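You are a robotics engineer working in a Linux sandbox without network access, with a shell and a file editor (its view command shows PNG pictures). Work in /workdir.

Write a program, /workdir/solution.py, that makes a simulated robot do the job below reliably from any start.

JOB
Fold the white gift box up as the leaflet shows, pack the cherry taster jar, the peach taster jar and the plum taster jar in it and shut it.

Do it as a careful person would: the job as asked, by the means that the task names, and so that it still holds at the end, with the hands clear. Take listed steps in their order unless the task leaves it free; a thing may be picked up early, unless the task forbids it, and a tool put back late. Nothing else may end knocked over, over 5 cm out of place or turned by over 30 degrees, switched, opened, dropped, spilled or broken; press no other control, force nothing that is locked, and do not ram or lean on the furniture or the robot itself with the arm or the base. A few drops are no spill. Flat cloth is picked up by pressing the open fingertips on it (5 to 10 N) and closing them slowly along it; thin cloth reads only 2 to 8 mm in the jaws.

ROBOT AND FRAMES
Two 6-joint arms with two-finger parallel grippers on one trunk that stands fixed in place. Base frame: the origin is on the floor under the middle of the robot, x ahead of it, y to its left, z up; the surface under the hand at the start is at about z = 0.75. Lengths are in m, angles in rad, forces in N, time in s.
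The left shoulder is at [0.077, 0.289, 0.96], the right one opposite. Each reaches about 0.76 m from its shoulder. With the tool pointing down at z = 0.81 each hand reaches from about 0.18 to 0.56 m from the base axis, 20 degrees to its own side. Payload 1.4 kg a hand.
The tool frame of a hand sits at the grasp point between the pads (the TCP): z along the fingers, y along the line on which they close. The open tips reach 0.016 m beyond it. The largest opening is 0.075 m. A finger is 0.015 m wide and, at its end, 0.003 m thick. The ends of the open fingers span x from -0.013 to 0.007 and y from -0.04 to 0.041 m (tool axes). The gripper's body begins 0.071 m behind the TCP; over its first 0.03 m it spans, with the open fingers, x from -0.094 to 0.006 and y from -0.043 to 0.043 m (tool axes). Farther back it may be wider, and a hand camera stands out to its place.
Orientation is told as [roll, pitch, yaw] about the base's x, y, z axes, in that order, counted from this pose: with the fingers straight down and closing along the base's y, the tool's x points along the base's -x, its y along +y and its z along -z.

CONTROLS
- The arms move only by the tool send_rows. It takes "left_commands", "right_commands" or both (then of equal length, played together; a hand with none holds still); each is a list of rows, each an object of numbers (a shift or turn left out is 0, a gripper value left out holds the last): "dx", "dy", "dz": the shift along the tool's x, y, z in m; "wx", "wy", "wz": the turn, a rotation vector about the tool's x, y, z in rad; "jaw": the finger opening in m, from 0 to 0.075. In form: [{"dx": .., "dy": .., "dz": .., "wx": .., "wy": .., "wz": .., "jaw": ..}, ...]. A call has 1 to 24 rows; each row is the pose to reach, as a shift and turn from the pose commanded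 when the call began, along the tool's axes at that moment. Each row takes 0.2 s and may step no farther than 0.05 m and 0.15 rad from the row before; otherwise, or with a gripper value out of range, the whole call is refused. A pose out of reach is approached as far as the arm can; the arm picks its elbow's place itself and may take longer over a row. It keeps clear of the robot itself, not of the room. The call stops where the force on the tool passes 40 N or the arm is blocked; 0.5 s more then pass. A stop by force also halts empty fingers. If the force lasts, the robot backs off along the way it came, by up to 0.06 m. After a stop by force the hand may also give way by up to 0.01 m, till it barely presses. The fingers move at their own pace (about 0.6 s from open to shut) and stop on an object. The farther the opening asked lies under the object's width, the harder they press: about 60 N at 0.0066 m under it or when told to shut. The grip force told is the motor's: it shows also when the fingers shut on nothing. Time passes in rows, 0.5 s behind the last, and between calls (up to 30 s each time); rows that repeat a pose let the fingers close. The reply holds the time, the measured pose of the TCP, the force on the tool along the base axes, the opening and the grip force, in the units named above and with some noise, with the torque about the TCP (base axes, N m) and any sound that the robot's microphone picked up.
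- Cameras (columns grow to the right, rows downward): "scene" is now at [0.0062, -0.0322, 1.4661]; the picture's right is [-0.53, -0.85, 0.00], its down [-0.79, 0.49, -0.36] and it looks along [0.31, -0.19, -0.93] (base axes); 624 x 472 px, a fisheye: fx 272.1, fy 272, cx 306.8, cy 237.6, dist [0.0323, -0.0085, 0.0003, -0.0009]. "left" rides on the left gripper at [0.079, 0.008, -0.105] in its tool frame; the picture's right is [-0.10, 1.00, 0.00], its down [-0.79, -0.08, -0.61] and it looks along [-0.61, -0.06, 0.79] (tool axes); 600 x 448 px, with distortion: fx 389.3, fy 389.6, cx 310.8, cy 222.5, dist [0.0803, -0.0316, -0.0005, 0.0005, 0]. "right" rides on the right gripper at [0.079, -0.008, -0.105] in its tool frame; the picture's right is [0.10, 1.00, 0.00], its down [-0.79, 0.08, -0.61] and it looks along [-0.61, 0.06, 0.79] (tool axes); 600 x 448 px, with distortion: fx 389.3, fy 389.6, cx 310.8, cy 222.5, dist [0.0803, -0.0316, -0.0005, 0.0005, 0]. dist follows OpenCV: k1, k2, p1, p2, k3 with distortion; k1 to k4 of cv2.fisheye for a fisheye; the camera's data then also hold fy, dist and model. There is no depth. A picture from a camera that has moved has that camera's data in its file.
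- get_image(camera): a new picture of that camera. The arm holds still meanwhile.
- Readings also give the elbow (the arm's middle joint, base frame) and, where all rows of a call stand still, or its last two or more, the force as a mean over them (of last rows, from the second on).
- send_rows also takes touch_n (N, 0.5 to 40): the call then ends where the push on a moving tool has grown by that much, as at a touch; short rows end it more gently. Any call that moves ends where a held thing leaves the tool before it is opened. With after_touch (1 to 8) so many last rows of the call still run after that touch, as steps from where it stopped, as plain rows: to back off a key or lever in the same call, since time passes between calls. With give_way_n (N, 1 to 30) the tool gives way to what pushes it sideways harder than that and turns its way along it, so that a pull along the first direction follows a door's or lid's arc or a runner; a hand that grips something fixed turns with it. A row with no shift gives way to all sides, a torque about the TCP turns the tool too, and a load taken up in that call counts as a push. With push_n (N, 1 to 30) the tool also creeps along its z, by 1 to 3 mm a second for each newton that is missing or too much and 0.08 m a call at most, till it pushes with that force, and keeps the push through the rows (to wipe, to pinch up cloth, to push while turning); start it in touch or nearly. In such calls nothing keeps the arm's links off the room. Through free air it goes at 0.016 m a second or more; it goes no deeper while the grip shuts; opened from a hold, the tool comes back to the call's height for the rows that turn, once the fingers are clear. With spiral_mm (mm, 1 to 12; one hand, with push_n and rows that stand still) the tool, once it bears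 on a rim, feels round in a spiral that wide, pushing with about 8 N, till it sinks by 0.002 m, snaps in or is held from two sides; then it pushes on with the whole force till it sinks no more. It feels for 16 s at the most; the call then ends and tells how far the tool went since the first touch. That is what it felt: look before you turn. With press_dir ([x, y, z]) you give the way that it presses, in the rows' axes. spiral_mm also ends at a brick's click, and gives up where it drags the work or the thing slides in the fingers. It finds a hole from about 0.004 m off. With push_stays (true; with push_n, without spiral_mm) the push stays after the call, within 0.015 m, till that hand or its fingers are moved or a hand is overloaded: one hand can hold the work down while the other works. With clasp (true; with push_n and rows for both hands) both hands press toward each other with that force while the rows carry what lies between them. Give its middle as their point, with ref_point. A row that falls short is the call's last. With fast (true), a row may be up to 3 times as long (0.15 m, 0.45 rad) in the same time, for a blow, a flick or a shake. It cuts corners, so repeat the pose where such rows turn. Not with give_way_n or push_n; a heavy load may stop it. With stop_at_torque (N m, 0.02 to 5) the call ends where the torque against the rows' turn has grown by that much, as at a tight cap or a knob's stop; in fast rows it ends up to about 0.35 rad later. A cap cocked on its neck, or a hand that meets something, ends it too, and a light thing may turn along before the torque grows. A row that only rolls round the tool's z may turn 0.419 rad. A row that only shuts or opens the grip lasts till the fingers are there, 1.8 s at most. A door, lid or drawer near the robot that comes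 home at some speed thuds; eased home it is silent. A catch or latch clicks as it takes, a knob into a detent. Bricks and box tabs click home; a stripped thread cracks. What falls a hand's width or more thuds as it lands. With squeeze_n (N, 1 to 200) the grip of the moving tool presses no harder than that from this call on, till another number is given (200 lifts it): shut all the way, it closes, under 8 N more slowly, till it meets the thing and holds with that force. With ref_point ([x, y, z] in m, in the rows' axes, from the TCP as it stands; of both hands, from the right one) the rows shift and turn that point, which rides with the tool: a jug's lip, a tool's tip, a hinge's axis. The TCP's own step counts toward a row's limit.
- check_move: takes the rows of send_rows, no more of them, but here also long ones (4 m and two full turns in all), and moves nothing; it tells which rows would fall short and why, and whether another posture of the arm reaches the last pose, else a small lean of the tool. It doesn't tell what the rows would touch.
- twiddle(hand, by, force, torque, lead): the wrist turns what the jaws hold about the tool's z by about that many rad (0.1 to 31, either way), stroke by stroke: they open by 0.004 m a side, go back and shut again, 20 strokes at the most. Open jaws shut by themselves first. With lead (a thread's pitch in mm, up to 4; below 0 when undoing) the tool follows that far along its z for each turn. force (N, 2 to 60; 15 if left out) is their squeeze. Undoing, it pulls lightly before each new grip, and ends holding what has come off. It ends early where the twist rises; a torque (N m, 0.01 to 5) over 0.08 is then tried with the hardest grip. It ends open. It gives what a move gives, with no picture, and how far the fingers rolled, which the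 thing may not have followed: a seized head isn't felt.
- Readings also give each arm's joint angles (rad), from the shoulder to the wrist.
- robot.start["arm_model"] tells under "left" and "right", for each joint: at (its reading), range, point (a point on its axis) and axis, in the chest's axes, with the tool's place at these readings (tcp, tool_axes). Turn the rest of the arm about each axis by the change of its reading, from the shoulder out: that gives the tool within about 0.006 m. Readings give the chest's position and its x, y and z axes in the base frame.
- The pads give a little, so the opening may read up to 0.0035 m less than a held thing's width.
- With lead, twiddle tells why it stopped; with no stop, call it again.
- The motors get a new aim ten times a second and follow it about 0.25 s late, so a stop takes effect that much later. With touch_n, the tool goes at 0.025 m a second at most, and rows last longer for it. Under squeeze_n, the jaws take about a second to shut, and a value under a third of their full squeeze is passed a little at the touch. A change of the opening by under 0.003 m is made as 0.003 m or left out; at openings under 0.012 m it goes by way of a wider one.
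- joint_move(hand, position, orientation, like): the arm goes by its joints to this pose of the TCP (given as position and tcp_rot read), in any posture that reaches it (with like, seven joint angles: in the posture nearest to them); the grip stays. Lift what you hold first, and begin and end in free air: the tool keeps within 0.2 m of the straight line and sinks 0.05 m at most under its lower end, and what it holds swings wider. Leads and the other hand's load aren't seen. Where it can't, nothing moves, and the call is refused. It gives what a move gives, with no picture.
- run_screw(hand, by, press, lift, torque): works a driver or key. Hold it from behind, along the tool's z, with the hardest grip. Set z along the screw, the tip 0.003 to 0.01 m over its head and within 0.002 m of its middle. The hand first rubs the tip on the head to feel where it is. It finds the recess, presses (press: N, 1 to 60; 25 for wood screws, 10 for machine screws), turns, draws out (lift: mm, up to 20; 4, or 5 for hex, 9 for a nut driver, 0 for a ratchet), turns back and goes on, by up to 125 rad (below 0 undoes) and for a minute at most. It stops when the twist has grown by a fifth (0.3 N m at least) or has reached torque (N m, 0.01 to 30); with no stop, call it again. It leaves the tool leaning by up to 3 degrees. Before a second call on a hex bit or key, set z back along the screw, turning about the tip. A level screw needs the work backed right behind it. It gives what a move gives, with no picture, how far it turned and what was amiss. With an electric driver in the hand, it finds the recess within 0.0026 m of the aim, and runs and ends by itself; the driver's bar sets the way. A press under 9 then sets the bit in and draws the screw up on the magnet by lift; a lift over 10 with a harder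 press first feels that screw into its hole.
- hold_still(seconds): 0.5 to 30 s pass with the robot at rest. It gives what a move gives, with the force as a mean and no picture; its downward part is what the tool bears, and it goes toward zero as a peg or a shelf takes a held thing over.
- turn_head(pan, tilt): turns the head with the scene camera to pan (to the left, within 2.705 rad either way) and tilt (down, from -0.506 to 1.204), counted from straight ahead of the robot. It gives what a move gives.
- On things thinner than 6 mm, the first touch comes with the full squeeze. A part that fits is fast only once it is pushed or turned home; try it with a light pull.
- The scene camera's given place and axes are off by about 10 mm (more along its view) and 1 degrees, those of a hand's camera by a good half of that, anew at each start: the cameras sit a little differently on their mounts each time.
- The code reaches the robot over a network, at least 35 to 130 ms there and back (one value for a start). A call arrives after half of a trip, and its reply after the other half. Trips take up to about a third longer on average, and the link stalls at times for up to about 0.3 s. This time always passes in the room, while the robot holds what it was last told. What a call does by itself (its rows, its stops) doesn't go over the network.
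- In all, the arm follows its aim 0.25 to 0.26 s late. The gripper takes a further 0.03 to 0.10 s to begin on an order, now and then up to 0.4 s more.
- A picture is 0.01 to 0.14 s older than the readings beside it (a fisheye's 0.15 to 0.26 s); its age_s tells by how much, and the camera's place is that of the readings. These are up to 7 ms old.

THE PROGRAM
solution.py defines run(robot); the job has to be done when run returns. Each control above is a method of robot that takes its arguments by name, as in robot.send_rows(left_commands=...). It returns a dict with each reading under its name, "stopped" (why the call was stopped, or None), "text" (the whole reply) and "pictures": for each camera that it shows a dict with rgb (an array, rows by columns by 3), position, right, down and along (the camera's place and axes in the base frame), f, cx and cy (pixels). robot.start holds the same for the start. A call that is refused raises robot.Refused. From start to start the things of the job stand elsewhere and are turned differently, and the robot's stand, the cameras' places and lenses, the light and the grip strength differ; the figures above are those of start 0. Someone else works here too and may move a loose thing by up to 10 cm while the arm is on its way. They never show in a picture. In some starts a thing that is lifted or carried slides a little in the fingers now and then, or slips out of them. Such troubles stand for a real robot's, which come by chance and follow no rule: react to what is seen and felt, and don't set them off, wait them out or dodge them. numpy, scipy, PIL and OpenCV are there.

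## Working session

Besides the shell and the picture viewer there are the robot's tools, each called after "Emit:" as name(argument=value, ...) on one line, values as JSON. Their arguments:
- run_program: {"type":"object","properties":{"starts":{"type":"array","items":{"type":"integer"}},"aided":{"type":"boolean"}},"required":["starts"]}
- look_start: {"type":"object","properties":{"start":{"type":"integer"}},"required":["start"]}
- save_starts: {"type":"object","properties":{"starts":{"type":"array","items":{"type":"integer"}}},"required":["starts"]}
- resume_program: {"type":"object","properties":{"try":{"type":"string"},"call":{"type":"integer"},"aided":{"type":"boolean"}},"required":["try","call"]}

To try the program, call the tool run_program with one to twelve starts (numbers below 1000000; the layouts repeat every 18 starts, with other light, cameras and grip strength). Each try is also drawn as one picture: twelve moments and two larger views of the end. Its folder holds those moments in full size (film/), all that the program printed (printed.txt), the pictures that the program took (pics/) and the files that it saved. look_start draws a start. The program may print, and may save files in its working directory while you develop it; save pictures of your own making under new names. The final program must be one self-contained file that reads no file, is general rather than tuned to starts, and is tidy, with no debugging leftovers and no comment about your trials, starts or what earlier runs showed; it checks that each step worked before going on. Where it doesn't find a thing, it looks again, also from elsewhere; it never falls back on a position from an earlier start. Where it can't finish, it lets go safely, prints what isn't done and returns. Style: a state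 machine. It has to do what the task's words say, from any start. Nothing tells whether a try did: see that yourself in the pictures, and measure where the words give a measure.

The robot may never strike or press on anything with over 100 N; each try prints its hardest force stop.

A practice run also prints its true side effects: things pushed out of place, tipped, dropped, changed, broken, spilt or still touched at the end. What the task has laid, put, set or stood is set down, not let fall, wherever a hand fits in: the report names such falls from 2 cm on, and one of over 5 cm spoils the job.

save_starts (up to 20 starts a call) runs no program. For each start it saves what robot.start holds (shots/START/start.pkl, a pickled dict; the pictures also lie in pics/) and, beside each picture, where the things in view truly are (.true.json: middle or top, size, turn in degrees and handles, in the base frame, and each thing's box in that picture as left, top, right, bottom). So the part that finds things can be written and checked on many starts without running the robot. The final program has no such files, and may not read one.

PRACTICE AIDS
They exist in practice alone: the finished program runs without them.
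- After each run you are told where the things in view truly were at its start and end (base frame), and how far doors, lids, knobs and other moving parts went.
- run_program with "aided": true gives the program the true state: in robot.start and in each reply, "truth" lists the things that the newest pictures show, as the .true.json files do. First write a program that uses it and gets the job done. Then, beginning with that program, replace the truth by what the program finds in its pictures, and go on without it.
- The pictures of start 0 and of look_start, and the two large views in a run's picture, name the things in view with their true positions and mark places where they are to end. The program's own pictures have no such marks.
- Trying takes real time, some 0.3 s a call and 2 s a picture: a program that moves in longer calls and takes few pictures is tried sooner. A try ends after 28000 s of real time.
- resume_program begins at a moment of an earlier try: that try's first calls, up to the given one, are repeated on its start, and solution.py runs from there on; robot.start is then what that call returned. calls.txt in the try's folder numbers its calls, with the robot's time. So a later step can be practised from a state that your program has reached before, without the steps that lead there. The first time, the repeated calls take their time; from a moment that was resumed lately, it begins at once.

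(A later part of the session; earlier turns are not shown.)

```bash
cd /workdir; cat src/plan.py src/rig.py
```

```text
# ---------------------------------------------------------------- room to move

# Balls (x, z or x, y, z, then radius) that fill a finger and the rest of a hand, in the tool frame.
FINGER = np.array([(-3.5, 13.5, 2), (3.5, 13.5, 2), (-10, 6, 2.5), (3.5, 6, 2.5), (-17, -3, 3), (-7, -3, 3), (3, -3, 3),
                   (-26, -13, 4), (-12, -13, 4), (2, -13, 4), (-37, -24, 6), (-18, -24, 6), (0, -24, 6),
                   (-55, -38, 8), (-37, -38, 8), (-19, -38, 8), (-2, -38, 8),
                   (-88, -54, 12), (-67, -52, 12), (-45, -54, 12), (-23, -54, 12), (-2, -54, 12)]) * MM
BODY = np.array([(x, y, -76, 19) for x in (-80, -44, -8) for y in (-28, 0, 28)]
                + [(-44, 0, -110, 33), (-44, 0, -150, 34), (0, 0, -122, 9), (22, 0, -122, 9), (44, 0, -122, 9),
                   (84, 0, -112, 27)]) * MM
HAND = np.vstack([np.c_[FINGER[:, 0], s * FINGER[:, 2], FINGER[:, 1:]] for s in (1, -1)] + [BODY])
LOAD = np.array([0, 0, 11, 29]) * MM
OPENING = np.outer(np.repeat([0.5, -0.5, 0], [len(FINGER), len(FINGER), len(BODY)]), EY)
RADII = np.r_[HAND[:, 3], np.array([37, 40] + [42] * 10 + [45]) * MM].astype(np.float32)
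DEPTH = np.r_[TIP[2] - HAND[:, 2], [0.2] * 4]
OUTER = len(DEPTH)
NEED = np.clip(2 * MM + 0.08 * DEPTH, 2 * MM, 14 * MM).astype(np.float32)
COARSE = np.flatnonzero((RADII > 7 * MM) | (RADII < 2.2 * MM))


def balls(arm, q, jaw, base=None):
    """The centres of the balls that fill an arm, from its fingertips back to its foot."""
    T, P, axes = arm.chain.forward(q)
    foot, shoulder, elbow, wrist, bend = np.moveaxis(P, -2, 0)[:5]
    back, steps = np.cross(unit(wrist - elbow), axes[..., 2, :]), np.linspace(0, 1, 5)
    links = [2 * bend - apply(T, arm.chain.wrist), bend] + [wrist + t * (elbow - wrist + back * 50 * MM) for t in steps]
    links += [elbow + t * (shoulder - elbow) for t in steps] + [foot]
    hand = apply(T, HAND[:, :3] + np.asarray(jaw)[..., None, None] * OPENING)
    centres = np.concatenate([hand, np.stack(links, -2)], -2).astype(np.float32)
    return apply((arm.base() if base is None else base).astype(np.float32), centres)


def both_balls(arm, q, jaw, give=0):
    """An arm's balls as they truly lie and as the robot is told; both must keep clear of the other arm's."""
    return np.array([balls(arm, q, jaw), balls(arm, q - arm.bend(q) + give, jaw, np.eye(4))])


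def standing(arm):
    return both_balls(arm, arm.q[None], arm.gap, arm.chain.inverse(arm.aim)[0] - arm.chain.inverse(arm.reading)[0])


class Slab:
    """An obstacle: an upright block, or with a radius a round thing."""

    def __init__(self, x, y, yaw, length, width, top, radius=0.0):
        self.seat, self.half, self.top, self.radius = on_table(x, y, yaw), np.array([length, width]) / 2, top, radius
        self.back = inv(self.seat).astype(np.float32)

    def distance(self, pts):
        """How far points (3 by n) are from the block."""
        d = self.back[:3, :3] @ pts + self.back[:3, 3:]
        outside = lambda d: np.sqrt((np.maximum(d, 0) ** 2).sum(0)) + np.minimum(d.max(0), 0)
        return outside(np.array([outside(abs(d[:2]) - self.half[:, None].astype(np.float32)) - self.radius, d[2] - self.top]))


ROBOT_BODY = [Slab(0, 0, 0, 0.32, 0.84, 0.15), Slab(0, 0, 0, 0.12, 0.12, 0.8)]


def columns(pts):
    return np.ascontiguousarray(pts.reshape(-1, 3).T, np.float32)


def gap_among(pts, obstacles):
    flat = columns(pts)
    return np.min([slab.distance(flat) for slab in obstacles] + [np.ones_like(flat[0])], 0).reshape(pts.shape[:-1])


# A room is a clearance in units of its need: 1 is the least that is comfortable.

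def room_at(centres, box, seat, touched=(), depth=0):
    """The outer balls' room at the box; the fingers' ends may touch some panels."""
    local = apply(inv(seat).astype(np.float32), centres[:, :OUTER])
    gap = box.distance(columns(local), touched, np.tile(DEPTH < depth, len(local)))
    return (gap.reshape(-1, OUTER) - RADII[:OUTER]) / NEED


def room_around(centres, things):
    """The outer balls' room at things on the table and, true or told, at the robot's body."""
    outer = centres[..., :OUTER, :]
    gap = np.minimum(gap_among(outer[0], things), gap_among(outer, ROBOT_BODY).min(0))
    return (gap - RADII[:OUTER]) / (NEED + 6 * MM)


def room_between(a, b):
    """The room of one arm's coarse balls from the other arm."""
    a, b, radii = a[..., COARSE, :], b[..., COARSE, :], RADII[COARSE]
    squares = -2 * a @ np.swapaxes(b, -1, -2)
    squares += (a * a).sum(-1)[..., None] + 1e-6
    squares += (b * b).sum(-1)[..., None, :]
    gaps = np.sqrt(squares, out=squares)
    gaps -= radii[:, None]
    return (gaps.min(-2).min(0) - radii) / (14 * MM)


def free_room(arm, q, jaw, other, box, things):
    """The rooms of an arm's postures among all that stands still."""
    centres = both_balls(arm, q, jaw)
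    near = np.minimum(room_at(centres[0], box.local(), box.seat()), room_around(centres, things))
    rooms = [near, room_between(standing(other), centres)]
    if arm.laden:
        jar = apply(arm.tool_at(q), LOAD[:3])
        gap = np.minimum(box.local().distance(columns(apply(inv(box.seat()), jar))), gap_among(jar, things))
        rooms.append((gap[:, None] - LOAD[3]) / (8 * MM))
    return np.hstack(rooms)


def lack(room):
    """Shortfalls for rooms: a mild one below 1.6 and a steep one below 0.8."""
    return np.concatenate([1.6 - room, 4 * (0.8 - room)], -1)


def cost_of(shortfalls):
    return (np.maximum(shortfalls, 0) ** 2).sum(-1)


def newton_step(value, slope, damping, least, most):
    """The bounded, damped step that does most for linearised shortfalls."""
    near = value > -0.3 * abs(slope).sum(1)
    value, slope = value[near], slope[near]
    step, held = np.zeros(len(least)), np.zeros(len(least), bool)
    for share in (1, 0.6, 0.6, 0.6, 0.5, 0.5):
        active = value + slope @ step > 0
        pull = slope[active].T @ (value + slope @ step)[active] + damping * step
        held = ((step <= least) & (pull > 0)) | ((step >= most) & (pull < 0))
        step = np.clip(step - share * np.linalg.solve(slope[active].T @ slope[active] + np.diag(damping + 1e9 * held), pull), least, most)
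    return step


def descend(shortfalls, x, lo, hi, rounds):
    """Lower the cost from each row of x; every round goes on with only so many of the best."""
    span = hi - lo
    probes = np.vstack([np.zeros(len(span)), np.diag(span)[span > 0] * 1e-3])
    tries = [dict(cost=np.inf, next=row, damping=1.0) for row in x]
    for count in rounds:
        tries = sorted(tries, key=lambda t: t["cost"])[:count]
        values = shortfalls(np.vstack([t["next"] + probes for t in tries])).reshape(len(tries), len(probes), -1)
        for t, value in zip(tries, values):
            cost = cost_of(value[0])
            t["damping"] *= 0.5 if cost < t["cost"] else 5
            if cost < t["cost"]:
                t.update(cost=cost, x=t["next"], value=value[0], slope=(value[1:] - value[0]).T / 1e-3)
            least, most = ((bound - t["x"])[span > 0] / span[span > 0] for bound in (lo, hi))
            step = newton_step(t["value"], t["slope"], t["damping"] * (20 * t["cost"] + 5), least, most)
            t["next"] = t["x"] + step @ probes[1:] / 1e-3
    best = min(tries, key=lambda t: t["cost"])
    return best["x"], best["cost"]


def route(arm, goal, jaw, other, box, things):
    """Joint angles that lead an arm through free air to a goal, or None."""
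    start, t = arm.q, np.linspace(0, 1, 9)[1:, None]

    def judge(vias):
        stops = np.concatenate([np.tile(start, (len(vias), 1, 1)), vias.reshape(-1, 2, 6), np.tile(goal, (len(vias), 1, 1))], 1)
        legs = np.diff(stops, axis=1)
        q = stops[:, :-1, None] + t * legs[:, :, None]
        room = free_room(arm, q.reshape(-1, 6), jaw, other, box, things).reshape(len(vias), -1)
        length = (legs * [2, 2, 2, 1, 1, 0.7]).reshape(len(vias), -1)
        return np.c_[2 * lack(room), 0.3 * (4 - room), length, -length], room.min(1)

    lo, hi = np.tile(arm.chain.lo + 0.15, 2), np.tile(arm.chain.hi - 0.15, 2)
    least = min(0.4, free_room(arm, np.array([start, goal]), jaw, other, box, things).min() - 0.3)
    vias = straight = np.r_[(2 * start + goal) / 3, (start + 2 * goal) / 3]
    for spread, enough in ((0.3, 3), (0.7, least), (1.2, least)):
        if judge(vias[None])[1][0] > enough:
            break
        tries = np.clip(straight + spread * RANDOM.normal(size=(40, 12)), lo, hi)
        tries = tries[np.argsort(cost_of(judge(tries)[0]))]
        vias = descend(lambda x: judge(x)[0], tries, lo, hi, [2] * 2 + [1] * 5)[0]
    return np.vstack([vias.reshape(2, 6), goal]) if judge(vias[None])[1][0] > least else None


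def tool_turn(lean_x, lean_y, roll):
    """A tool rolled about the vertical, its fingers then swung toward x and y by these angles."""
    return turn(vec(lean_y, -lean_x, 0)) @ turn(vec(0, 0, roll)) @ DOWN


def placed(R, p, point=TIP):
    """The tool pose that has a point of the tool at p."""
    return pose(R, p - rotate(R, point))


def backed(T, distance):
    return shifted(T, -np.asarray(distance)[..., None] * T[..., :3, 2])


GAZE = unit([-0.42, 0, 0.91])


def viewpoints(arm, target, distance, count):
    """Random reachable postures whose camera has the target in the clear part of its picture."""
    R = tool_turn(*RANDOM.uniform(-1.1, 1.1, (2, count)), RANDOM.uniform(-np.pi, np.pi, count))
    q, leeway = arm.solve(placed(R, target, arm.mount[:3, 3] + GAZE * RANDOM.uniform(*distance, (count, 1))))
    return q[leeway > 0.15]


# ---------------------------------------------------------------- the robot

class Rig:
    """Moves the arms along paths of true joint angles, and takes pictures."""

    def __init__(self, robot):
        self.robot = robot
        self.arms = [Arm(robot.start, side) for side in ("left", "right")]
        self.scene_error = np.zeros(6)
        self.reply, self.clicks = robot.start, 0

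    def other(self, arm):
        return self.arms[arm is self.arms[0]]

    def take(self, reply):
        self.reply = reply
        self.clicks += "click" in reply["text"]
        for arm in self.arms:
            arm.read(reply)
        return reply

    def rows(self, ways, speed):
        """For each arm the aims of its joints and its opening in every row, along straight lines between given ones."""
        ways = {arm: np.vstack([arm.aims, way]) for arm, way in ways.items()}
        stops = np.arange(len(next(iter(ways.values()))))
        along = lambda way, t: np.stack([np.interp(t, stops, k) for k in way.T], -1)
        t, steps = np.linspace(0, stops[-1], 16 * stops[-1] + 1), []
        for arm, way in ways.items():
            fine = along(way, t)
            T = arm.chain.forward(fine[:, :6])[0]
            steps += [norm(np.diff(T[:, :3, 3], axis=0)) / (0.2 * speed),
                      norm(rotvec(T[1:, :3, :3] @ np.swapaxes(T[:-1, :3, :3], 1, 2))) / min(0.13, 1.2 * speed),
                      np.abs(np.diff(fine[:, :6], axis=0)).max(1) / 0.16, np.abs(np.diff(fine[:, 6])) / 0.02]
        count = np.r_[0, np.cumsum(np.max(steps, 0) + 1e-6)]
        t = np.interp(np.linspace(0, count[-1], int(count[-1]) + 2)[1:], count, t)
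        return {arm: along(way, t) for arm, way in ways.items()}

    def send(self, paths, options):
        """One call's worth of rows; gives how many were done before a stop or one that fell short, else None."""
        commands, poses = {}, {}
        for arm, path in paths.items():
            poses[arm] = np.array([arm.aim, *arm.chain.forward(path[:24, :6])[0]])
            commands[arm.side + "_commands"] = rows = []
            for D, jaw in zip(inv(arm.aim) @ poses[arm][1:], path[:, 6]):
                rows.append(dict(zip(("dx", "dy", "dz", "wx", "wy", "wz"), map(float, np.r_[D[:3, 3], rotvec(D[:3, :3])]))))
                if abs(jaw - arm.jaw) > 4 * MM or (jaw == path[-1, 6] and jaw != arm.jaw):
                    rows[-1]["jaw"] = arm.jaw = float(np.clip(jaw, 0, WIDE))
            arm.aim = poses[arm][-1]
        reply = self.take(self.robot.send_rows(**commands, **options))
        if reply["stopped"]:
            row = re.search(r"stopped in row (\d+)", reply["text"])
            done = int(row[1]) - 1 if row else len(rows) - 1
            for arm in self.arms:
                arm.aim = arm.reading
            for arm, path in paths.items():
                arm.jaw = path[done, 6]
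            return done
        short = re.search(r"out of reach.*?row (\d+).*?short by ([\d.]+) m and ([\d.]+) rad", reply["text"])
        if short:
            for arm in paths:
                last, missed = poses[arm][int(short[1]) - 1:][:2]
                step = difference(missed, last)
                lost = (float(short[2]) + 0.1 * float(short[3])) / (norm(step[3:]) + 0.1 * norm(step[:3]) + 1e-9)
                arm.aim, arm.astray = nudged(last, max(1 - lost, 0) * step), True
            return int(short[1]) - 1

    def follow(self, ways, speed, rest=0, persist=0, **options):
        """Play aims of the joints; so many times go on although something slid out from between the fingers."""
        idle = {arm: arm.aims[None] for arm in self.arms if arm not in ways}
        paths = {arm: np.vstack([path] + [path[-1]] * rest) for arm, path in self.rows(ways, speed).items()}
        for first in range(0, len(next(iter(paths.values()))), 24):
            done = self.send({arm: path[first:] for arm, path in paths.items()}, options)
            if done is not None:
                slid = "left the tool" in str(self.reply["stopped"])
                if slid and idle:
                    self.send(self.rows(idle, speed), {})
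                rest_of_way = {arm: path[first + done:] for arm, path in paths.items()}
                return bool(slid and persist) and self.follow(rest_of_way, speed, rest, persist - 1, **options)
        return True

    def move_together(self, motions, speed=0.18, dwell=0, **options):
        """Take arms through true joint angles, leaning on the soft joints so that the fingertips exert given loads."""
        ways = {arm: np.c_[qs - arm.bend(qs) + arm.give(qs, loads), np.broadcast_to(jaws, len(qs))] for arm, (qs, jaws, loads) in motions.items()}
        done = self.follow(ways, speed, **options)
        if done and dwell:
            self.take(self.robot.hold_still(seconds=dwell))
        return done

    def settle(self, arm):
        """In free air, tell an arm its pose anew if a row has fallen short."""
        if arm.astray:
            T, angles = arm.reading, self.reply[arm.side + "_joint angles"]
            turned = Rotation.from_matrix(T[:3, :3] @ DOWN).as_euler("xyz")
            try:
                self.take(self.robot.joint_move(hand=arm.side, position=T[:3, 3].tolist(), orientation=turned.tolist(), like=list(angles)))
                arm.aim, arm.astray = T, False
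            except self.robot.Refused:
                pass

    def move(self, arm, qs, jaws=None, **options):
        return self.move_together({arm: (np.atleast_2d(qs), arm.jaw if jaws is None else jaws, np.zeros(6))}, **options)

    def sight(self, arm=None):
        """A picture from a hand's camera, or from the scene camera, with the camera's true pose."""
        name = arm.side if arm else "scene"
        self.picture = self.robot.get_image(camera=name)
        view = View(self.picture["pictures"][name])
        T = arm.camera(view.T) if arm else nudged(view.T, self.scene_error)
        return Sight(view, T, np.vstack([np.c_[balls(a, a.q, a.gap), RADII] for a in self.arms]))
```

```bash
cd /workdir; cat src/step.py src/motions.py
```

```text
# ---------------------------------------------------------------- planning a step for one or two hands

class Key:
    """A pose of a hand in the frame of the box's seat, for many candidate plans at once.

    Keys are played by stage; those of two hands in the same stage are played together.
    """

    def __init__(self, stage, T, jaw, box, force=np.zeros(3), touched=(), depth=30 * MM, torque=np.zeros(3), gap=None,
                 speed=0.1, rest=0, **options):
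        self.stage, self.T, self.jaw, self.box, self.touched, self.depth = stage, T, jaw, box, touched, depth
        self.force, self.torque = (np.broadcast_to(v, T.shape[:-2] + (3,)) for v in (force, torque))
        self.gap, self.fixed = np.broadcast_to(jaw if gap is None else gap, T.shape[:-2]), False
        self.pace = dict(speed=speed, rest=rest, **options)

    def load(self, seat):
        return np.concatenate([rotate(seat, self.force), rotate(seat, self.torque)], -1)


def moments(all_keys):
    """The keys in their order; each moment tells for the hands that move which of their keys they go to."""
    order = []
    for stage in sorted({key.stage for keys in all_keys for key in keys}):
        lists = [[(hand, i) for i, key in enumerate(keys) if key.stage == stage] for hand, keys in enumerate(all_keys)]
        order += [dict(pairs) for pairs in zip(*filter(None, lists))]
    return order


class Job:
    """What the hands do in one step, the holding hand first, and the search for the details of their motions.

    A plan is a row of numbers: those of each motion, then the x, y and yaw of the box's seat.
    """

    def __init__(self, cell, *motions):
        self.cell, self.motions = cell, motions
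        self.lo, self.hi = np.array([b for m in motions for b in m.bounds], float).T
        self.cuts = np.cumsum([len(m.bounds) for m in motions])

    def keys(self, x):
        """The keys of one plan, or without repetitions those of many."""
        all_keys = [m.keys(*part) for m, part in zip(self.motions, np.split(x.T, self.cuts))]
        if x.ndim > 1:
            all_keys = [list(dict.fromkeys(keys)) for keys in all_keys]
        for key in all_keys[-1]:
            if key.fixed:
                key.T = inv(on_table(*x.T[-3:])) @ key.T
        return all_keys

    def reach(self, arm, seats, keys):
        """An arm's joint angles at its keys, how far they give there, and the room that is left to its limits."""
        T, load = seats @ np.array([key.T for key in keys]), np.array([key.load(seats) for key in keys])
        q, leeway = arm.solve(T)
        levers = arm.levers(q)
        give = (levers * load[..., None, :]).sum(-1) / STIFFNESS
        lag, tips = norm((levers[..., :3] * give[..., None]).sum(-2)), apply(T, TIP)
        borne = np.where(tips[..., 2] < TABLE + 10 * MM, self.cell.inside_table(tips) / (8 * MM), 9)
        jumps = abs(np.diff(q, axis=0)).max(2) * np.array([[a.fixed == b.fixed] for a, b in zip(keys, keys[1:])])
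        return q, give, np.vstack([leeway / 0.07, arm.leeway(q + give) / 0.07, (78 * MM - lag) / (7 * MM), borne, (1.3 - jumps) / 0.25]).T

    def rooms(self, arms, x):
        """All the room that plans leave, and what else speaks against them."""
        seats, all_keys = on_table(*x[:, -3:].T), self.keys(x)
        rooms, centres, now, seen = [], [], {}, set()
        for arm, keys in zip(arms, all_keys):
            q, give, room = self.reach(arm, seats, keys)
            centres.append(both_balls(arm, q, np.array([key.gap for key in keys]), give))
            rooms += [room, room_around(centres[-1], self.cell.things).min(0)]
        for moment in moments(all_keys):
            for hand, i in moment.items():
                now[hand] = all_keys[hand][i], centres[hand][:, i]
            box = all_keys[hand][i].box or box
            for key, at in now.values():
                if (id(key.T), key.gap.flat[0], id(box)) not in seen:
                    rooms.append(room_at(at[0], box, seats, key.touched, key.depth))
                    seen.add((id(key.T), key.gap.flat[0], id(box)))
            if len(now) == 2:
                rooms.append(room_between(now[0][1], now[1][1]))
        flaws = self.motions[0].strain(*all_keys)
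        for m, part in zip(self.motions, np.split(x.T, self.cuts)):
            flaws = flaws + m.flaws(*part)
            rooms += [np.transpose([room]) for room in m.rooms(*part)]
        return np.hstack(rooms), np.transpose(flaws)

    def shortfalls(self, arms, x):
        rooms, flaws = self.rooms(arms, x)
        return np.c_[lack(rooms), flaws, -flaws, self.cell.seat_lack(on_table(*x[:, -3:].T))]

    def guesses(self, arms, lo, hi, count):
        """Random plans that are within easy reach: for each of some seats the best few of many draws for each hand."""
        seats = RANDOM.uniform(lo[-3:], hi[-3:], (400, 3))
        seats = seats[np.argsort(cost_of(self.cell.seat_lack(on_table(*seats.T))))[:40]]
        x = RANDOM.uniform(lo, hi, (1600, len(lo)))
        x[:, -3:] = np.repeat(seats, 40, 0)
        parts, total = [], 0
        for arm, keys, part in zip(arms, self.keys(x), np.split(x, self.cuts, 1)):
            cost = cost_of(lack(self.reach(arm, on_table(*x[:, -3:].T), keys)[2])).reshape(40, 40)
            best = (np.argsort(cost)[:, :5] + 40 * np.arange(40)[:, None]).ravel()
            parts.append(part[best])
            total = total + cost.ravel()[best]
        x = np.hstack(parts + [np.repeat(seats, 5, 0)])[np.argsort(total)[:100]]
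        return x[np.argsort(cost_of(self.shortfalls(arms, x)))[:count]]

    def search(self, arms, roam, rounds, first=None):
        """A plan for these arms, with the box where it is or up to a distance away."""
        seat = self.cell.box.seat()
        here, span = np.r_[seat[:2, 3], heading(seat)], roam * np.array([1, 1, 14])
        lo, hi = np.r_[self.lo, here - span], np.r_[self.hi, here + span]
        x = self.guesses(arms, lo, hi, rounds[0]) if first is None else [np.clip(first, lo, hi)]
        return Choice(self, arms, *descend(lambda x: self.shortfalls(arms, x), x, lo, hi, rounds))

    def best(self, roam=0.0, effort=2):
        """Search with each arm in each part; search again while the best plan is cramped; then polish it."""
        rounds = [5] * 3 + [3] * 3 + [1] * 3
        choices = [self.search(arms, roam, rounds) for arms in (self.cell.arms, self.cell.arms[::-1])]
        for _ in range(effort):
            first = min(choices, key=lambda choice: choice.cost)
            if first.room < 1:
                choices += [self.search(c.arms, roam, rounds) for c in choices[:2] if c.cost < 4 * first.cost + 50]
        first = min(choices, key=lambda choice: choice.cost)
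        return self.search(first.arms, roam, [1] * 8, first.x)


class Choice:
    """A job with its details settled."""

    def __init__(self, job, arms, x, cost):
        self.job, self.arms, self.x, self.cost = job, arms, x, cost
        self.room = job.rooms(arms, x[None])[0].min()
        self.seat, self.keys = on_table(*x[-3:]), job.keys(x)


# ---------------------------------------------------------------- motions of one hand at the box

LEAN, ROLL = (-1.0, 1.0), (-4.0, 4.0)
TURN = [LEAN, LEAN, ROLL]
HOVER = 7 * MM
READY, HOLD, WORK, LEAVE = 0, 10, 20, 30
WINGS = ("wing", 1), ("wing", -1)


def raised(T, height):
    return shifted(T, height * EZ)


class Motion:
    """A family of ways for a hand: the bounds of its numbers and, for given numbers, its keys, flaws and rooms."""

    def flaws(self, *numbers):
        return []

    def rooms(self, *numbers):
        return []

    def strain(self, *all_keys):
        return []


def inside(names, x, y):
    """How far, in millimetres, a place on the flat blank lies within one of some panels."""
    return -np.min([PANELS[INDEX[name]].beyond(np.array([x, y]) * MM) for name in names], 0) / MM


class Press(Motion):
    """The shut fingertips push a panel down: a lying one on the table, or one whose outer face is up on what bears it."""

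    def __init__(self, box, panel, xs, ys, force, lying=True):
        self.now, self.box, self.panel, self.force = box.local(), box.flat(panel if lying else "floor"), panel, force
        self.height, self.narrow = (7 if lying else -4), panel[0] == "top"
        self.bounds = [xs, ys] + TURN

    def keys(self, x, y, *turned):
        R = tool_turn(*turned)
        T = placed(R, self.box.spot(self.panel, x, y, self.height))
        touch = raised(placed(R, self.now.spot(self.panel, x, y, self.height)), MM)
        above = backed(touch, 35 * MM)
        return [Key(HOLD, above, 0, self.now), Key(HOLD, touch, 0, self.now, rest=2 * self.narrow),
                Key(HOLD + 1, T, 0, self.box, self.force, speed=0.06, rest=2), Key(LEAVE, T, 0, None), Key(LEAVE, above, 0, None)]

    def flaws(self, x, y, lean_x, lean_y, roll):
        return [1.5 * lean_x, 1.5 * lean_y] + [5 * lean_x, 3 * lean_y, 4 * np.sin(roll)] * self.narrow

    def strain(self, held, work=()):
        """How the other hand's push tends to spin the box about this hold."""
        return [np.cross(apply(key.T, TIP) - apply(held[2].T, TIP), key.force)[..., 2] / (12 * MM * norm(self.force)) for key in work]


class Drag(Motion):
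    """One of two hands that press lightly on the lying card and slide it over the table."""

    def __init__(self, box, stops):
        self.now, self.box, self.stops = box.local(), box.flat(), stops
        self.lying = [p.name for p, corners in zip(PANELS, self.box.corners()) if corners[:, 2].max() < CARD]
        self.bounds = [(-0.21, 0.21), (-0.1, 0.25)] + TURN * 2

    def keys(self, x, y, *turned):
        start, end = np.array(turned[:3]), np.array(turned[3:])
        tips = [rotate(stop, vec(x, y, HOVER)) + stop[:3, 3] for stop in self.stops]
        poses = [placed(tool_turn(*start + t * (end - start)), tip) for t, tip in zip(np.linspace(0, 1, len(tips)), tips)]
        boxes = [self.box.at(stop) for stop in self.stops]
        keys = [Key(READY, backed(poses[0], 50 * MM), 0, self.now), Key(HOLD, poses[0], 0, boxes[0], -8 * EZ, speed=0.06, rest=1)]
        for T, box, way in zip(poses[1:], boxes[1:], np.diff(tips, axis=0)):
            keys.append(Key(WORK, T, 0, box, 2 * way / (norm(way)[..., None] + 5 * MM) - 8 * EZ, speed=0.07))
        return keys + [Key(WORK, T, 0, box, -5 * EZ, rest=1), Key(LEAVE, T, 0, box), Key(LEAVE, backed(T, 50 * MM), 0, box)]

    def flaws(self, x, y, *turned):
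        return [turned[i] for i in (0, 1, 3, 4)] + [0.5 * (turned[2] - turned[5])]

    def rooms(self, x, y, *turned):
        return [inside(self.lying, x / MM, y / MM) / 9]

    def strain(self, one, other):
        return [np.minimum(norm(apply(one[1].T, TIP) - apply(other[1].T, TIP)) - 0.21, 0) / 0.03]


class Pry(Motion):
    """A finger's pad pushes against the front wall's cut edge and lifts it by friction, turning the floor about the back crease."""
    JAW, LEAN = 40 * MM, 9 * DEG

    def __init__(self, box, push):
        self.states, self.push = [box.folded({"back": a}).flat("back") for a in (0, 10, 21, 32, 44)], push
        self.bounds = [(-78, 78), (0.02, 0.25), (-1, 1)]

    def keys(self, x, heel, flip):
        R, pad = tool_turn(heel * np.sign(flip), self.LEAN, np.pi * (flip < 0)), vec(0, -np.sign(flip) * self.JAW / 2, TIP[2])
        at = lambda box, beyond: placed(R, box.spot("front", x, -112.4 - beyond, 0) + HOVER * EZ, pad)
        flat, last, touched = self.states[0], self.states[-1], ("front",)
        outside, edge = at(flat, 12), at(flat, 0)
        keys = [Key(WORK, raised(outside, 30 * MM), self.JAW, flat), Key(WORK, outside, self.JAW, flat, -4.5 * EZ, speed=0.06, rest=1),
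                Key(WORK, edge, self.JAW, flat, [0, 5, -6], touched, speed=0.04),
                Key(WORK, edge, self.JAW, flat, [0, self.push, -5], touched, speed=0.04)]
        keys += [Key(WORK, at(box, 0), self.JAW, box, rotate(box.T, [0, self.push, -0.5]), touched, speed=0.04) for box in self.states[1:]]
        return keys + [Key(WORK, at(last, 12), self.JAW, last, speed=0.08)]

    def flaws(self, x, heel, flip):
        return [5 * (heel - 0.1)]

    def rooms(self, x, heel, flip):
        return [(abs(x) - 14) / 7]


class Sweep(Motion):
    """The shut fingertips push on a panel's outer face and turn it about its crease."""

    def __init__(self, box, crease, start, end, angle, press=1.0, touched=(), early=False):
        self.now, self.box, self.crease, self.press = box.local(), box.flat(), crease, press
        self.early, self.touched = early, (crease,) + touched
        first = max(box[crease] + 5, 25)
        self.states = [self.box.folded({crease: a}) for a in np.linspace(first, angle, int((angle - first) / 36) + 2)]
        self.bounds = start + TURN + end + TURN

    def keys(self, *numbers):
        k = INDEX[self.crease]
        start, end = np.array(numbers[:5]), np.array(numbers[5:])
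        keys = self.entry(*start)
        for box, t in zip(self.states, np.linspace(0, 1, len(self.states))):
            x, y, *turned = np.r_[start[:2] + t * t * (end - start)[:2], start[2:] + t * (end - start)[2:]]
            R, normal, out = tool_turn(*turned), box.frames[k, :3, 2], rotate(box.frames[k], PANELS[k].out)
            wedge = np.clip(-R[..., 2] @ normal, 0, 0.7)[..., None]
            push = PANELS[k].moment / ((vec(x, y, 0) * MM - PANELS[k].pivot) @ PANELS[k].out)[..., None]
            T = placed(R, box.spot(self.crease, x, y, -4))
            stage = HOLD + 1 if self.early and t == 0 else WORK
            keys.append(Key(stage, T, 0, box, push * (normal - wedge * out) * (1 if t else 0.6), self.touched, speed=0.08))
        return keys + [Key(WORK, T, 0, box, normal * push * self.press, self.touched, rest=5, dwell=12 * (self.press > 1)),
                       Key(WORK, backed(T, 20 * MM), 0, box, touched=self.touched), Key(WORK, backed(T, 75 * MM), 0, box)]

    def entry(self, x, y, *turned):
        """The way behind the panel, along the fingers."""
        box, stage = (self.now, READY) if self.early else (self.box, WORK)
        R = tool_turn(*turned)
        inside = box.spot(self.crease, x, y, -18)
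        inside[..., 2] = np.maximum(inside[..., 2], HOVER)
        T = placed(R, inside)
        return [Key(stage, backed(T, 50 * MM), 0, box), Key(stage, backed(T, 20 * MM), 0, box, speed=0.08), Key(stage, T, 0, box, speed=0.08)]

    def flaws(self, *numbers):
        return [0.5 * (a - b) for a, b in zip(numbers[2:5], numbers[7:])]

    def rooms(self, *numbers):
        start, end = np.array(numbers[:2]), np.array(numbers[5:7])
        notch = [(x * np.sign(start[0]) - 14) / 8 for x in (start[0], end[0])] * (self.crease == "front")
        return notch + [inside(self.touched, *start + t * (end - start)) / 4 + 1 * (t > 0) for t in np.linspace(0, 1, 5)]


class Stroke(Motion):
    """The shut fingertips lead an ear round, low down and near its end, where its wall yields least."""
    LEVER = 40

    def __init__(self, box, ear, angle):
        self.box, self.ear = box.flat(), ear
        self.states = [self.box.folded({ear: a}) for a in np.linspace(box[ear] + 5, angle, int((angle - box[ear]) / 28) + 2)]
        self.bounds = [(11, 24)] + TURN * 2

    def keys(self, height, *turned):
        k, start, end = INDEX[self.ear], np.array(turned[:3]), np.array(turned[3:])
        x, y = self.ear[1] * (89.6 + self.LEVER), np.sign(PANELS[k].outline[0, 1]) * (51.5 + height)
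        at = lambda box, t, gap: placed(tool_turn(*start + t * (end - start)), box.spot(self.ear, x, y, -gap))
        T, touch = at(self.box, 0, 17), dict(touched=(self.ear,), depth=12 * MM, speed=0.07)
        keys = [Key(WORK, backed(T, 60 * MM), 0, self.box), Key(WORK, backed(T, 25 * MM), 0, self.box, **touch), Key(WORK, T, 0, self.box, **touch)]
        for box, t in zip(self.states, np.linspace(0, 1, len(self.states))):
            T, push = at(box, t, 6), box.frames[k, :3, 2] * PANELS[k].moment / (self.LEVER * MM)
            keys.append(Key(WORK, T, 0, box, push * min(0.4 + 3 * t, 1), **touch))
        away = at(box, 1, 10)
        return keys + [Key(WORK, T, 0, box, push, rest=2, **touch), Key(WORK, away, 0, box, **touch), Key(WORK, raised(away, 30 * MM), 0, box, **touch),
                       Key(WORK, raised(away, 65 * MM), 0, box)]

    def flaws(self, height, *turned):
        return [(height - 14) / 8] + [0.4 * (a - b) for a, b in zip(turned[:3], turned[3:])]


class Pinch(Motion):
    """The fingers take a panel by its faces and lead it through some states of the box.

    Each stop is a state, a force, the point where that acts (None: at the fingers) and how long to stay.
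    """
    OPEN, REACH = 26 * MM, 85 * MM

    def __init__(self, box, panels, xs, ys, ways, stops, holds=False):
        self.now, self.panels, self.stops, self.holds = box.local(), panels, stops, holds
        self.bounds = [xs, ys, ways, (-1, 1)]

    def keys(self, x, y, way, flip):
        along, across = vec(np.cos(way), np.sin(way), 0), vec(0, 0, np.sign(flip))
        grip = pose(np.stack([np.cross(across, along), across, along], -1), vec(x, y, 1.5) * MM)
        at = lambda box: box.frames[INDEX[self.panels[0]]] @ grip
        held = dict(touched=self.panels, depth=self.REACH)
        T, stage = at(self.now), HOLD if self.holds else WORK
        keys = [Key(stage, backed(T, 65 * MM), self.OPEN, self.now), Key(stage, T, self.OPEN, self.now, speed=0.08, rest=1),
                Key(stage, T, 0, self.now, **held, rest=5, squeeze_n=40)]
        for box, force, point, dwell in self.stops:
            T = at(box)
            torque = np.zeros(3) if point is None else np.cross(point - apply(T, TIP), force)
            keys.append(Key(stage, T, 0, box, force, **held, torque=torque, speed=0.12, dwell=dwell))
        keys += [Key(LEAVE, T, 0, None, **held, speed=0.12)] * self.holds
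        return keys + [Key(LEAVE, T, self.OPEN, None, rest=2), Key(LEAVE, backed(T, 65 * MM), self.OPEN, None)]

    def flaws(self, x, y, way, flip):
        return [0.5 * (way - np.mean(self.bounds[2]))]

    def rooms(self, x, y, way, flip):
        return [inside(self.panels, x + d * np.cos(way), y + d * np.sin(way)) / 5 for d in (-8, 12)] + [(abs(x) - 14) / 7] * ("front" in self.panels)


class Roll(Motion):
    """One finger raises a side flap and rolls it over; the other comes down outside it, and the two work its tab into the slot."""
    # Outer wall, wall top and inner wall; the opening; the push along the flap's normal and downward.
    WAY = [((60, 10, 10), 14 * MM, 2.0, 0), ((88, 13, 13), 45 * MM, 2.2, 0), ((90, 30, 22), WIDE, 4.0, 0), ((90, 48, 32), WIDE, 3.5, 1),
           ((90, 60, 45), WIDE, 0, 4.5), ((90, 68, 52), 46 * MM, 0, 4.5), ((90, 80, 65), 30 * MM, 0, 4)]

    def __init__(self, box, side):
        self.box, self.side = box.flat(), side
        self.flap = [(name, side) for name in ("outer", "top", "inner")]
        self.ears = {(name, side): 90 for name in ("front ear", "back ear")}
        self.touch = dict(touched=self.flap + list(self.ears), speed=0.06, persist=3)
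        self.deep = dict(self.touch, depth=85 * MM)
        self.curl = sum(box[name] for name in self.flap)
        self.states = [self.state(step[0]) for step in self.WAY]
        self.pushed, self.jammed, self.shut = map(self.state, [(78, 50, 60), (90, 95, 63), (90, 80, 100)])
        self.bounds = [(-25, 25), (-0.2, 0.7), (-0.9, 0.9), (-0.8, 0.8), (-1, 1)]

    def state(self, angles):
        return self.box.folded({**dict(zip(self.flap, angles)), **self.ears})

    def keys(self, y, lean, first, last, flip):
        s = self.side
        turned = lambda lean, t: turn(vec(0, s * lean, 0)) @ tool_turn(0, first + t * (last - first), np.sign(flip) * np.pi / 2)
        pad = lambda jaw: vec(0, s * np.sign(flip) * jaw / 2, TIP[2])

        def on_flap(box, jaw, t, gap):
            angle = max(sum(box[name] for name in self.flap), 105) * DEG
            along, normal = vec(s * np.cos(angle), 0, np.sin(angle)), vec(-s * np.sin(angle), 0, np.cos(angle))
            tip = box.spot(self.flap[2], s * 221, y, 0) - 19 * MM * along - gap * MM * normal
            return placed(turned(lean * (1 - t), t), tip, pad(jaw)), normal

        def behind_wall(box, lean, gap):
            return placed(turned(lean, 1), box.spot(self.flap[0], s * 148, y, -gap), -pad(62 * MM) + 2 * TIP)

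        T, keys, begin = placed(turned(0, 1), vec(s * 90, y, 13) * MM), [], len(self.WAY)
        if self.curl < 85:
            jaw, begin = self.WAY[0][1], 0
            start = on_flap(self.box, jaw, 0, 22)[0]
            keys = [Key(WORK, raised(start, 45 * MM), jaw, self.box), Key(WORK, start, jaw, self.box),
                    Key(WORK, on_flap(self.box, jaw, 0, 5)[0], jaw, self.box, **self.touch)]
        elif self.curl < 245:
            start, begin = behind_wall(self.box, 0.65, 9), 5
            keys = [Key(WORK, backed(start, 50 * MM), 62 * MM, self.box), Key(WORK, start, 62 * MM, self.box, **self.touch),
                    Key(WORK, behind_wall(self.pushed, 0.35, 0), 62 * MM, self.pushed, -2 * s * EX, **self.touch)]
        for i, (box, (_, jaw, push, down)) in list(enumerate(zip(self.states, self.WAY)))[begin:]:
            pushed, normal = on_flap(box, jaw, min(i / 4, 1), 3 * (i < 4))
            keys.append(Key(WORK, pushed, jaw, box, push * normal - down * EZ, **(self.touch if i < 4 else self.deep)))
        clear = Key(WORK, backed(T, 85 * MM), 24 * MM, self.shut)
        if keys:
            keys.append(Key(WORK, shifted(T, -s * 9 * MM * EX), 30 * MM, self.jammed, -6 * EZ, **self.deep, rest=3))
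        return (keys or [clear, Key(WORK, T, 24 * MM, self.shut, **self.deep)]) + self.clinch(T) + [clear]

    def clinch(self, T):
        """Squeeze the tab over its slot, hold it there lightly so that it can sink, and rub the inner wall down."""
        key = lambda T, jaw, down, rest, **more: Key(WORK, T, jaw * MM, self.shut, -down * EZ, **self.deep, rest=rest, **more)
        tilted, couple = placed(turn(-self.side * 3 * DEG * EY) @ T[..., :3, :3], apply(T, TIP)), -self.side * 0.3 * EY
        high = raised(T, 8 * MM)
        rub = [key(high, 20, 0, 1), key(high, 9, 0, 5), key(T, 9, 8, 2)]
        return [key(T, 0, 1, 9, squeeze_n=30), key(raised(tilted, 6 * MM), 13, 0, 4, torque=couple),
                key(tilted, 13, 3.5, 3, torque=couple)] + 3 * rub + [key(T, 24, 0, 1)]

    def flaws(self, y, lean, first, last, flip):
        return [y / 15, lean, first - last, last]


class Ferry(Motion):
    """The fingers take a standing jar from its sides and stand it on the box's floor; either half may be left out."""
    HOLD_AT = 27 * MM

    def __init__(self, box, source, target, lean=(-0.8, 0.8)):
        self.box, self.source, self.target = box.flat(), source, target
        self.bounds = [lean, ROLL, ROLL]

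    def keys(self, lean, first, last):
        def grasp(foot, roll):
            return placed(turn(vec(0, 0, roll)) @ tool_turn(lean, 0, 0), foot + self.HOLD_AT * EZ, 3 * MM * EZ)

        keys, held = [], 2 * JAR_RADIUS
        if self.source is not None:
            T = grasp(self.source, first)
            keys += [Key(WORK, raised(T, 50 * MM), WIDE, self.box), Key(WORK, T, WIDE, self.box, speed=0.08, rest=2),
                     Key(WORK, T, 0, self.box, gap=held, rest=6, squeeze_n=35), Key(WORK, raised(T, 50 * MM), 0, self.box, gap=held, speed=0.08)]
            for key in keys:
                key.fixed = True
        if self.target is not None:
            T = grasp(self.target, last)
            keys += [Key(WORK, raised(T, 80 * MM), 0, self.box, gap=held), Key(WORK, raised(T, 14 * MM), 0, self.box, gap=held, speed=0.08),
                     Key(WORK, T, 0, self.box, -2.5 * EZ, gap=held, speed=0.03, rest=2), Key(WORK, T, held + 10 * MM, self.box, speed=0.03, rest=3),
                     Key(WORK, raised(T, 70 * MM), held + 10 * MM, self.box, speed=0.08)]
        return keys

    def flaws(self, lean, first, last):
        return [2 * lean]


class Crimp(Motion):
    """One finger pushes a half-folded flap of the lid over, the other passes behind the lid, and the two squeeze the crease."""
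    # The lid's lean and the flap's angle; the finger's lever; the spare opening; the push.
    TUCK_WAY = [(13, 72, 39, 33, 4), (17, 98, 39, 18, 4.5), (17, 118, 37, 0, 5)]
    WING_WAY = [(7, 88, 27, 25, 3.5), (7, 108, 26, 10, 5), (7, 125, 26, 0, 5), (7, 143, 27, -1, 3)]

    def __init__(self, box, flap, most=None):
        self.box, self.flap = box.flat(), flap
        self.panel, self.side = PANELS[INDEX[flap]], flap != "tuck" and flap[1]
        self.way = (self.WING_WAY + [(7, most, 28, -1.5, 1.5)] if self.side else self.TUCK_WAY)[int(box[flap] > 75):]
        self.push = vec(-0.85 * self.side, 0.15, -0.25) if self.side else -EZ
        place, lean = ((160, 178), sorted((-0.5 * self.side, -1.5 * self.side))) if self.side else ((-45, 45), (-0.7, 0.7))
        self.bounds = [place, lean, (-0.4, 0.4), (-0.3, 0.3), (-1, 1)]

    def keys(self, place, lean_x, lean_y, roll, flip):
        R = tool_turn(lean_x, lean_y, roll) @ turn(vec(0, 0, np.pi * (flip < 0)))

        def at(box, lever, jaw, gap):
            x, y, _ = np.moveaxis(self.panel.pivot / MM + lever * self.panel.out + np.multiply.outer(place, abs(self.panel.axis)), -1, 0)
            return placed(R, box.spot(self.flap, x, y, -gap), vec(0, -np.sign(flip) * jaw / 2, TIP[2]))

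        touch = dict(touched=("lid", self.flap), depth=60 * MM, speed=0.06, squeeze_n=20, persist=3)
        T = at(self.box, self.way[0][2], WIDE, 7)
        keys = [Key(WORK, backed(T, 45 * MM), WIDE, self.box), Key(WORK, T, WIDE, self.box, **touch)]
        for step in self.way:
            lid, angle, lever, spare, push = step
            box, jaw = self.box.folded({"lid": lid, self.flap: angle}), (lever * np.sin(angle * DEG) + 3.5 + spare) * MM
            T = at(box, lever, jaw, 1)
            keys.append(Key(WORK, T, jaw, box, push * self.push, **touch, rest=3 * (angle > 90), dwell=8 * (step is self.way[-1])))
        box = self.box.folded({self.flap: 0.6 * angle})
        T = at(box, lever, WIDE, 9)
        return keys + [Key(WORK, T, WIDE, box, **touch, rest=2), Key(WORK, backed(T, 55 * MM), WIDE, box)]

    def flaws(self, place, lean_x, lean_y, roll, flip):
        return [(place - np.mean(self.bounds[0])) / np.ptp(self.bounds[0]) * 2, 3 * (lean_x + self.side), 4 * lean_y, 6 * roll]


class Shut(Motion):
    """The fingers squeeze the tuck toward the lid, lead it in behind the front wall and let it go; one of them pushes the lid down."""
    # Lid and tuck; for the fingers on the tuck and on the lid, the distance from the ridge and from the card; the push forward and down.
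    WAY = [(13, 88, (41, 1), (4, 22), 0, 3), (18, 108, (41, 1), (22, 9), 0.3, 4.3), (23, 120, (40, 0), (33, 0), 0.5, 4.5),
           (38, 121, (40, 0), (35, 0), 0.5, 4.5), (52, 121, (40, 0), (36, 0), 0.3, 4), (62, 120, (39, 0), (36, 0), 0, 4),
           (70, 104, (22, 4), (36, 1), 0, 4.5), (78, 96, (8, 20), (36, 1), 0, 6), (90, 90, (3, 24), (36, 1), 0, 11)]

    def __init__(self, box):
        self.box, self.tucked = box.flat(), box["lid"] > 58 and box["lid"] + box["tuck"] > 160
        self.bounds = [(-40, 40), (-0.9, 0.9), (-0.9, 0.9), (-1, 1)]

    def keys(self, x, first_lean, last_lean, flip):
        def at(box, front, back, t):
            behind = box.spot("lid", x, 211.4 - back[0], -back[1])
            across = box.spot("tuck", x, 211.4 + front[0], -front[1]) - behind
            jaw, slope = np.minimum(norm(across), WIDE), np.arctan2(-across[..., 2], -across[..., 1])
            R = turn(vec(slope, 0, 0)) @ tool_turn(first_lean + t * (last_lean - first_lean), 0, 0) @ turn(vec(0, 0, np.pi * (flip < 0)))
            return placed(R, behind + across / 2), jaw

        def state(lid, tuck):
            wings = {("wing", s): max(self.box["wing", s], min(45 + lid, 88)) for s in (1, -1)}
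            return self.box.folded({"lid": max(lid, self.box["lid"]), "tuck": tuck, **wings})

        touch = dict(touched=("lid", "tuck"), depth=45 * MM, speed=0.06, squeeze_n=25, persist=3)
        T, jaw = at(self.box, (0, 20), (36, 8), 1) if self.tucked else at(self.box, (40, 7), (-18, 30), 0)
        keys = [Key(WORK, backed(T, 45 * MM), jaw, self.box), Key(WORK, T, jaw, self.box, **touch)]
        for i, (lid, tuck, front, back, ahead, down) in list(enumerate(self.WAY))[7 * self.tucked:]:
            box = state(lid, tuck)
            T, jaw = at(box, front, back, min(i / 5, 1))
            keys.append(Key(WORK, T, jaw, box, vec(0, -ahead, -down), **touch, rest=3 * (i in (1, 2, 5)), dwell=15 * (lid == 90)))
        return keys + [Key(WORK, raised(T, 4 * MM), jaw, box, **touch), Key(WORK, raised(T, 60 * MM), jaw, box)]

    def flaws(self, x, first_lean, last_lean, flip):
        return [x / 20, 2 * first_lean, 2 * last_lean, 2 * (first_lean - last_lean)]
```

```bash
cd /workdir; cat src/jobs.py src/cal.py
```

```text
LID_PARTS = ("lid", "tuck") + WINGS
ALONG_WALL = (-80, 80)


def pry_job(box):
    return Press(box, "back", ALONG_WALL, (60, 100), vec(0, -3, -21)), Pry(box, 10.5)


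def raise_front_job(box):
    return (Press(box, "floor", ALONG_WALL, (-25, 10), vec(0, -2, -21)),
            Sweep(box, "front", [ALONG_WALL, (-105, -98)], [ALONG_WALL, (-102, -98)], 70, early=True))


def raise_back_job(box):
    return (Press(box, "floor", ALONG_WALL, (-30, 20), -20 * EZ),
            Sweep(box, "back", [(-100, 100), (170, 258)], [(-75, 75), (140, 250)], 110, touched=LID_PARTS))


def crease_back_job(box):
    stops = []
    for back, lid, along, down in ((80, 2, 0.7, 3), (105, 2, 1.3, 5), (130, 2, 0.8, 7.5), (153, -3, 0.3, 10), (125, 0, 0.5, 3), (90, 2, 0, 1)):
        state = box.flat().folded({"back": back, "lid": lid})
        stops.append((state, vec(0, -along, -down), state.spot("lid", 0, 126, 0), 12 * (down == 10)))
    return (Pinch(box, LID_PARTS, (-110, 110), (180, 210), (-np.pi, 0), stops),)


def crease_front_job(box):
    return (Press(box, "floor", ALONG_WALL, (15, 45), vec(0, -3.5, -21)),
            Sweep(box, "front", [ALONG_WALL, (-105, -98)], [ALONG_WALL, (-99, -94)], 168, 2.2))


def ear_job(box, wall, side):
    return Press(box, "floor", ALONG_WALL, (-35, 35), -20 * EZ), Stroke(box, (wall + " ear", side), 160)


def pinch_front(box, states, downs, xs=(-72, 72)):
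    stops = [(state, -down * EZ, None, 0) for state, down in zip(states, downs)]
    return (Pinch(box, ("front",), xs, (-92, -80), (0.6, np.pi - 0.6), stops),)


def carry_jobs(box, stops):
    """The ways to take the box through some seats: a stiff one is slid, a limp one lifted."""
    flat = box.flat()
    if min(box["outer", 1], box["outer", -1]) > 80:
        return [pinch_front(box, [flat.at(stop) for stop in stops], [0.5] * len(stops))]
    states = [flat.at(raised(stop, 28 * MM)) for stop in stops]
    if box["front"] < 60:
        states = [(state, 0 * EZ, None, 0) for state in states] + [(flat.at(stops[-1]), -EZ, None, 0)]
        return [(Pinch(box, LID_PARTS, (-110, 110), (150, 250), (-np.pi, 0), states),)]
    states += [flat.at(stops[-1]).folded({"front": a}) for a in (90, 86)]
    return [pinch_front(box, states, [0] * len(stops) + [1.5, 1.5])]


def tilt_job(box, side):
    outer = ("outer", side)
    angles = list(np.linspace(box[outer], 62, 4)[1:]) + [30]
    states = [box.folded({outer: a, "front": 86}).flat(outer) for a in angles] + [box.folded({outer: 30, "front": a}).flat() for a in (90, 86)]
    return pinch_front(box, states, [3.5, 4, 4.5, 1, 1, 1], sorted((side * 25, side * 72)))


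def roll_job(box, side):
    held = lambda back, lid: box.flat().folded({"back": back, "lid": lid})
    stops = [(held(88, 8), vec(0, -0.5, -2), None, 0), (held(90, -3), vec(0, -2.2, -14), None, 0)]
    return Pinch(box, LID_PARTS, sorted((-side * 80, side * 10)), (135, 197), (-np.pi, 0), stops, holds=True), Roll(held(90, -8), side)


def press_side(box, side, force, ys=(-30, 30)):
    return Press(box, ("top", side), (side * 158.5,) * 2, ys, -force * EZ, lying=False)


def seat_job(box, side):
    return (press_side(box, side, 22),)


def wing_job(box, side):
    wing, flat = ("wing", side), box.flat()
    stops = [(flat.folded({wing: a}), -1.5 * EZ, None, 10 * (a > 110)) for a in (40, 80, 115, 70) if a > min(box[wing], 65)]
    ways = sorted((-np.pi / 2, -np.pi / 2 - side * 1.9))
    return press_side(box, -side, 12), Pinch(box, (wing,), sorted((side * 102, side * 122)), (150, 185), ways, stops)


def tuck_job(box, most=72):
    stops = []
    for lid, tuck in ((13, 20), (16, 45), (16, most), (7, 0.6 * most)):
        state = box.flat().folded({"lid": lid, "tuck": tuck})
        stops += [(state, -3 * (lid > 10) * EZ, None, 10 * (tuck == most))] * int(tuck > min(box["tuck"], 40))
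    return (Pinch(box, ("tuck",), (-68, 68), (228, 254), (-np.pi, 0), stops),)


def crimp_tuck_job(box):
    return (Crimp(box, "tuck"),)


def crimp_wing_job(box, side):
    return press_side(box, -side, 19, (-15, 15)), Crimp(box, ("wing", side), 159 if box["wing", side] < 72 else 165)


def shut_job(box):
    return (Shut(box),)


# ---------------------------------------------------------------- calibration against the flat blank

FINGERTIPS = lambda gap: np.array([[5.7 * MM, s * (gap / 2 + 1.8 * MM), 15.1 * MM] for s in (1, -1)])


def find_fingertip(grey, guess):
    """The pixel of a dark finger's point against a brighter ground, or None."""
    u, v = guess.round().astype(int)
    crop = cv2.resize(grey[v - 32:v + 40, u - 40:u + 40], None, fx=4, fy=4, interpolation=cv2.INTER_CUBIC)
    dark = crop < (np.percentile(crop, 3) + np.percentile(crop, 70)) / 2
    label, stats = cv2.connectedComponentsWithStats(dark.astype(np.uint8))[1:3]
    k = 1 + stats[1:, cv2.CC_STAT_AREA].argmax()
    top = stats[k, cv2.CC_STAT_TOP]
    row = np.flatnonzero(label[min(top + 20, len(label) - 1)] == k)
    if top == 0 or not 30 < len(row) < 75:
        return None
    return np.array([row.mean() + 0.5, top]) / 4 - 0.5 + [u - 40, v - 32]


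class Survey:
    """Pictures of the flat blank from both hands, and the arm errors and blank's place that explain them."""

    def __init__(self, arms, box):
        self.arms, self.guess = arms, np.r_[box.T[:2, 3], heading(box.T)]
        self.place = self.guess
        self.shots = {arm: [] for arm in arms}
        self.tips = {}

    @property
    def box(self):
        return Box(on_table(*self.place))

    def add(self, arm, sight):
        """Measure a camera's pose against the blank; tells whether the blank was found."""
        box, fixed = self.box, (np.zeros(6), np.zeros(len(PANELS)))
        wide = len(self.shots[arm]) < 3
        result = fit(box, [sight], *fixed, [np.repeat([0.06, 0.012], 3)], (40, 24, 12, 6, 3) if wide else (16, 8, 4))
        if result:
            sight.T = result.cameras[0]
            result = fit(box, [sight], *fixed, [np.repeat([0.1, 0.03], 3)], (3, 2))
        if not result or result.share < 0.65 or result.found.sum() < 45:
            return False
        weight = np.linalg.cholesky(np.linalg.inv(result.cov[-6:, -6:] + np.diag(np.repeat([0.0015, 0.0005], 3) ** 2))).T
        self.shots[arm].append((sight.view, inv(box.T) @ result.cameras[0], weight))
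        return True

    def add_fingertips(self, arm):
        views = [shot[0] for shot in self.shots[arm]]
        grey = np.max([view.rgb.mean(2) for view in views], 0).astype(np.float32)
        found = [find_fingertip(grey, guess) for guess in views[0].project(FINGERTIPS(arm.gap), arm.mount)]
        if all(px is not None for px in found):
            self.tips[arm] = views[0], FINGERTIPS(arm.gap), np.array(found)

    def misfit(self, x):
        self.place = x[:3]
        parts = [(x[:3] - self.guess) / [0.015, 0.015, 0.03]]
        for arm, error in zip(self.arms, x[3:].reshape(2, -1)):
            arm.error = error
            parts.append((error - Arm.USUAL) / Arm.SPREAD)
            if self.shots[arm]:
                views, relative, weights = zip(*self.shots[arm])
                seen, told = on_table(*self.place) @ np.array(relative), arm.camera(np.array([view.T for view in views]))
                gaps = np.c_[rotvec(seen[:, :3, :3] @ inv(told)[:, :3, :3]), seen[:, :3, 3] - told[:, :3, 3]]
                parts.append((np.array(weights) @ gaps[:, :, None]).ravel())
            if arm in self.tips:
                view, points, pixels = self.tips[arm]
                parts.append((view.project(points, arm.mount) - pixels).ravel() / 0.5)
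        return np.concatenate(parts)

    def solve(self):
        """Update the arms' errors and the blank's place; gives the mean misfit."""
        x = np.r_[self.place, self.arms[0].error, self.arms[1].error]
        scale = np.r_[0.01, 0.01, 0.01, Arm.SPREAD, Arm.SPREAD]
        x = least_squares(self.misfit, x, x_scale=scale, loss="soft_l1", f_scale=2.5, max_nfev=8).x
        return np.abs(self.misfit(x)).mean()
```

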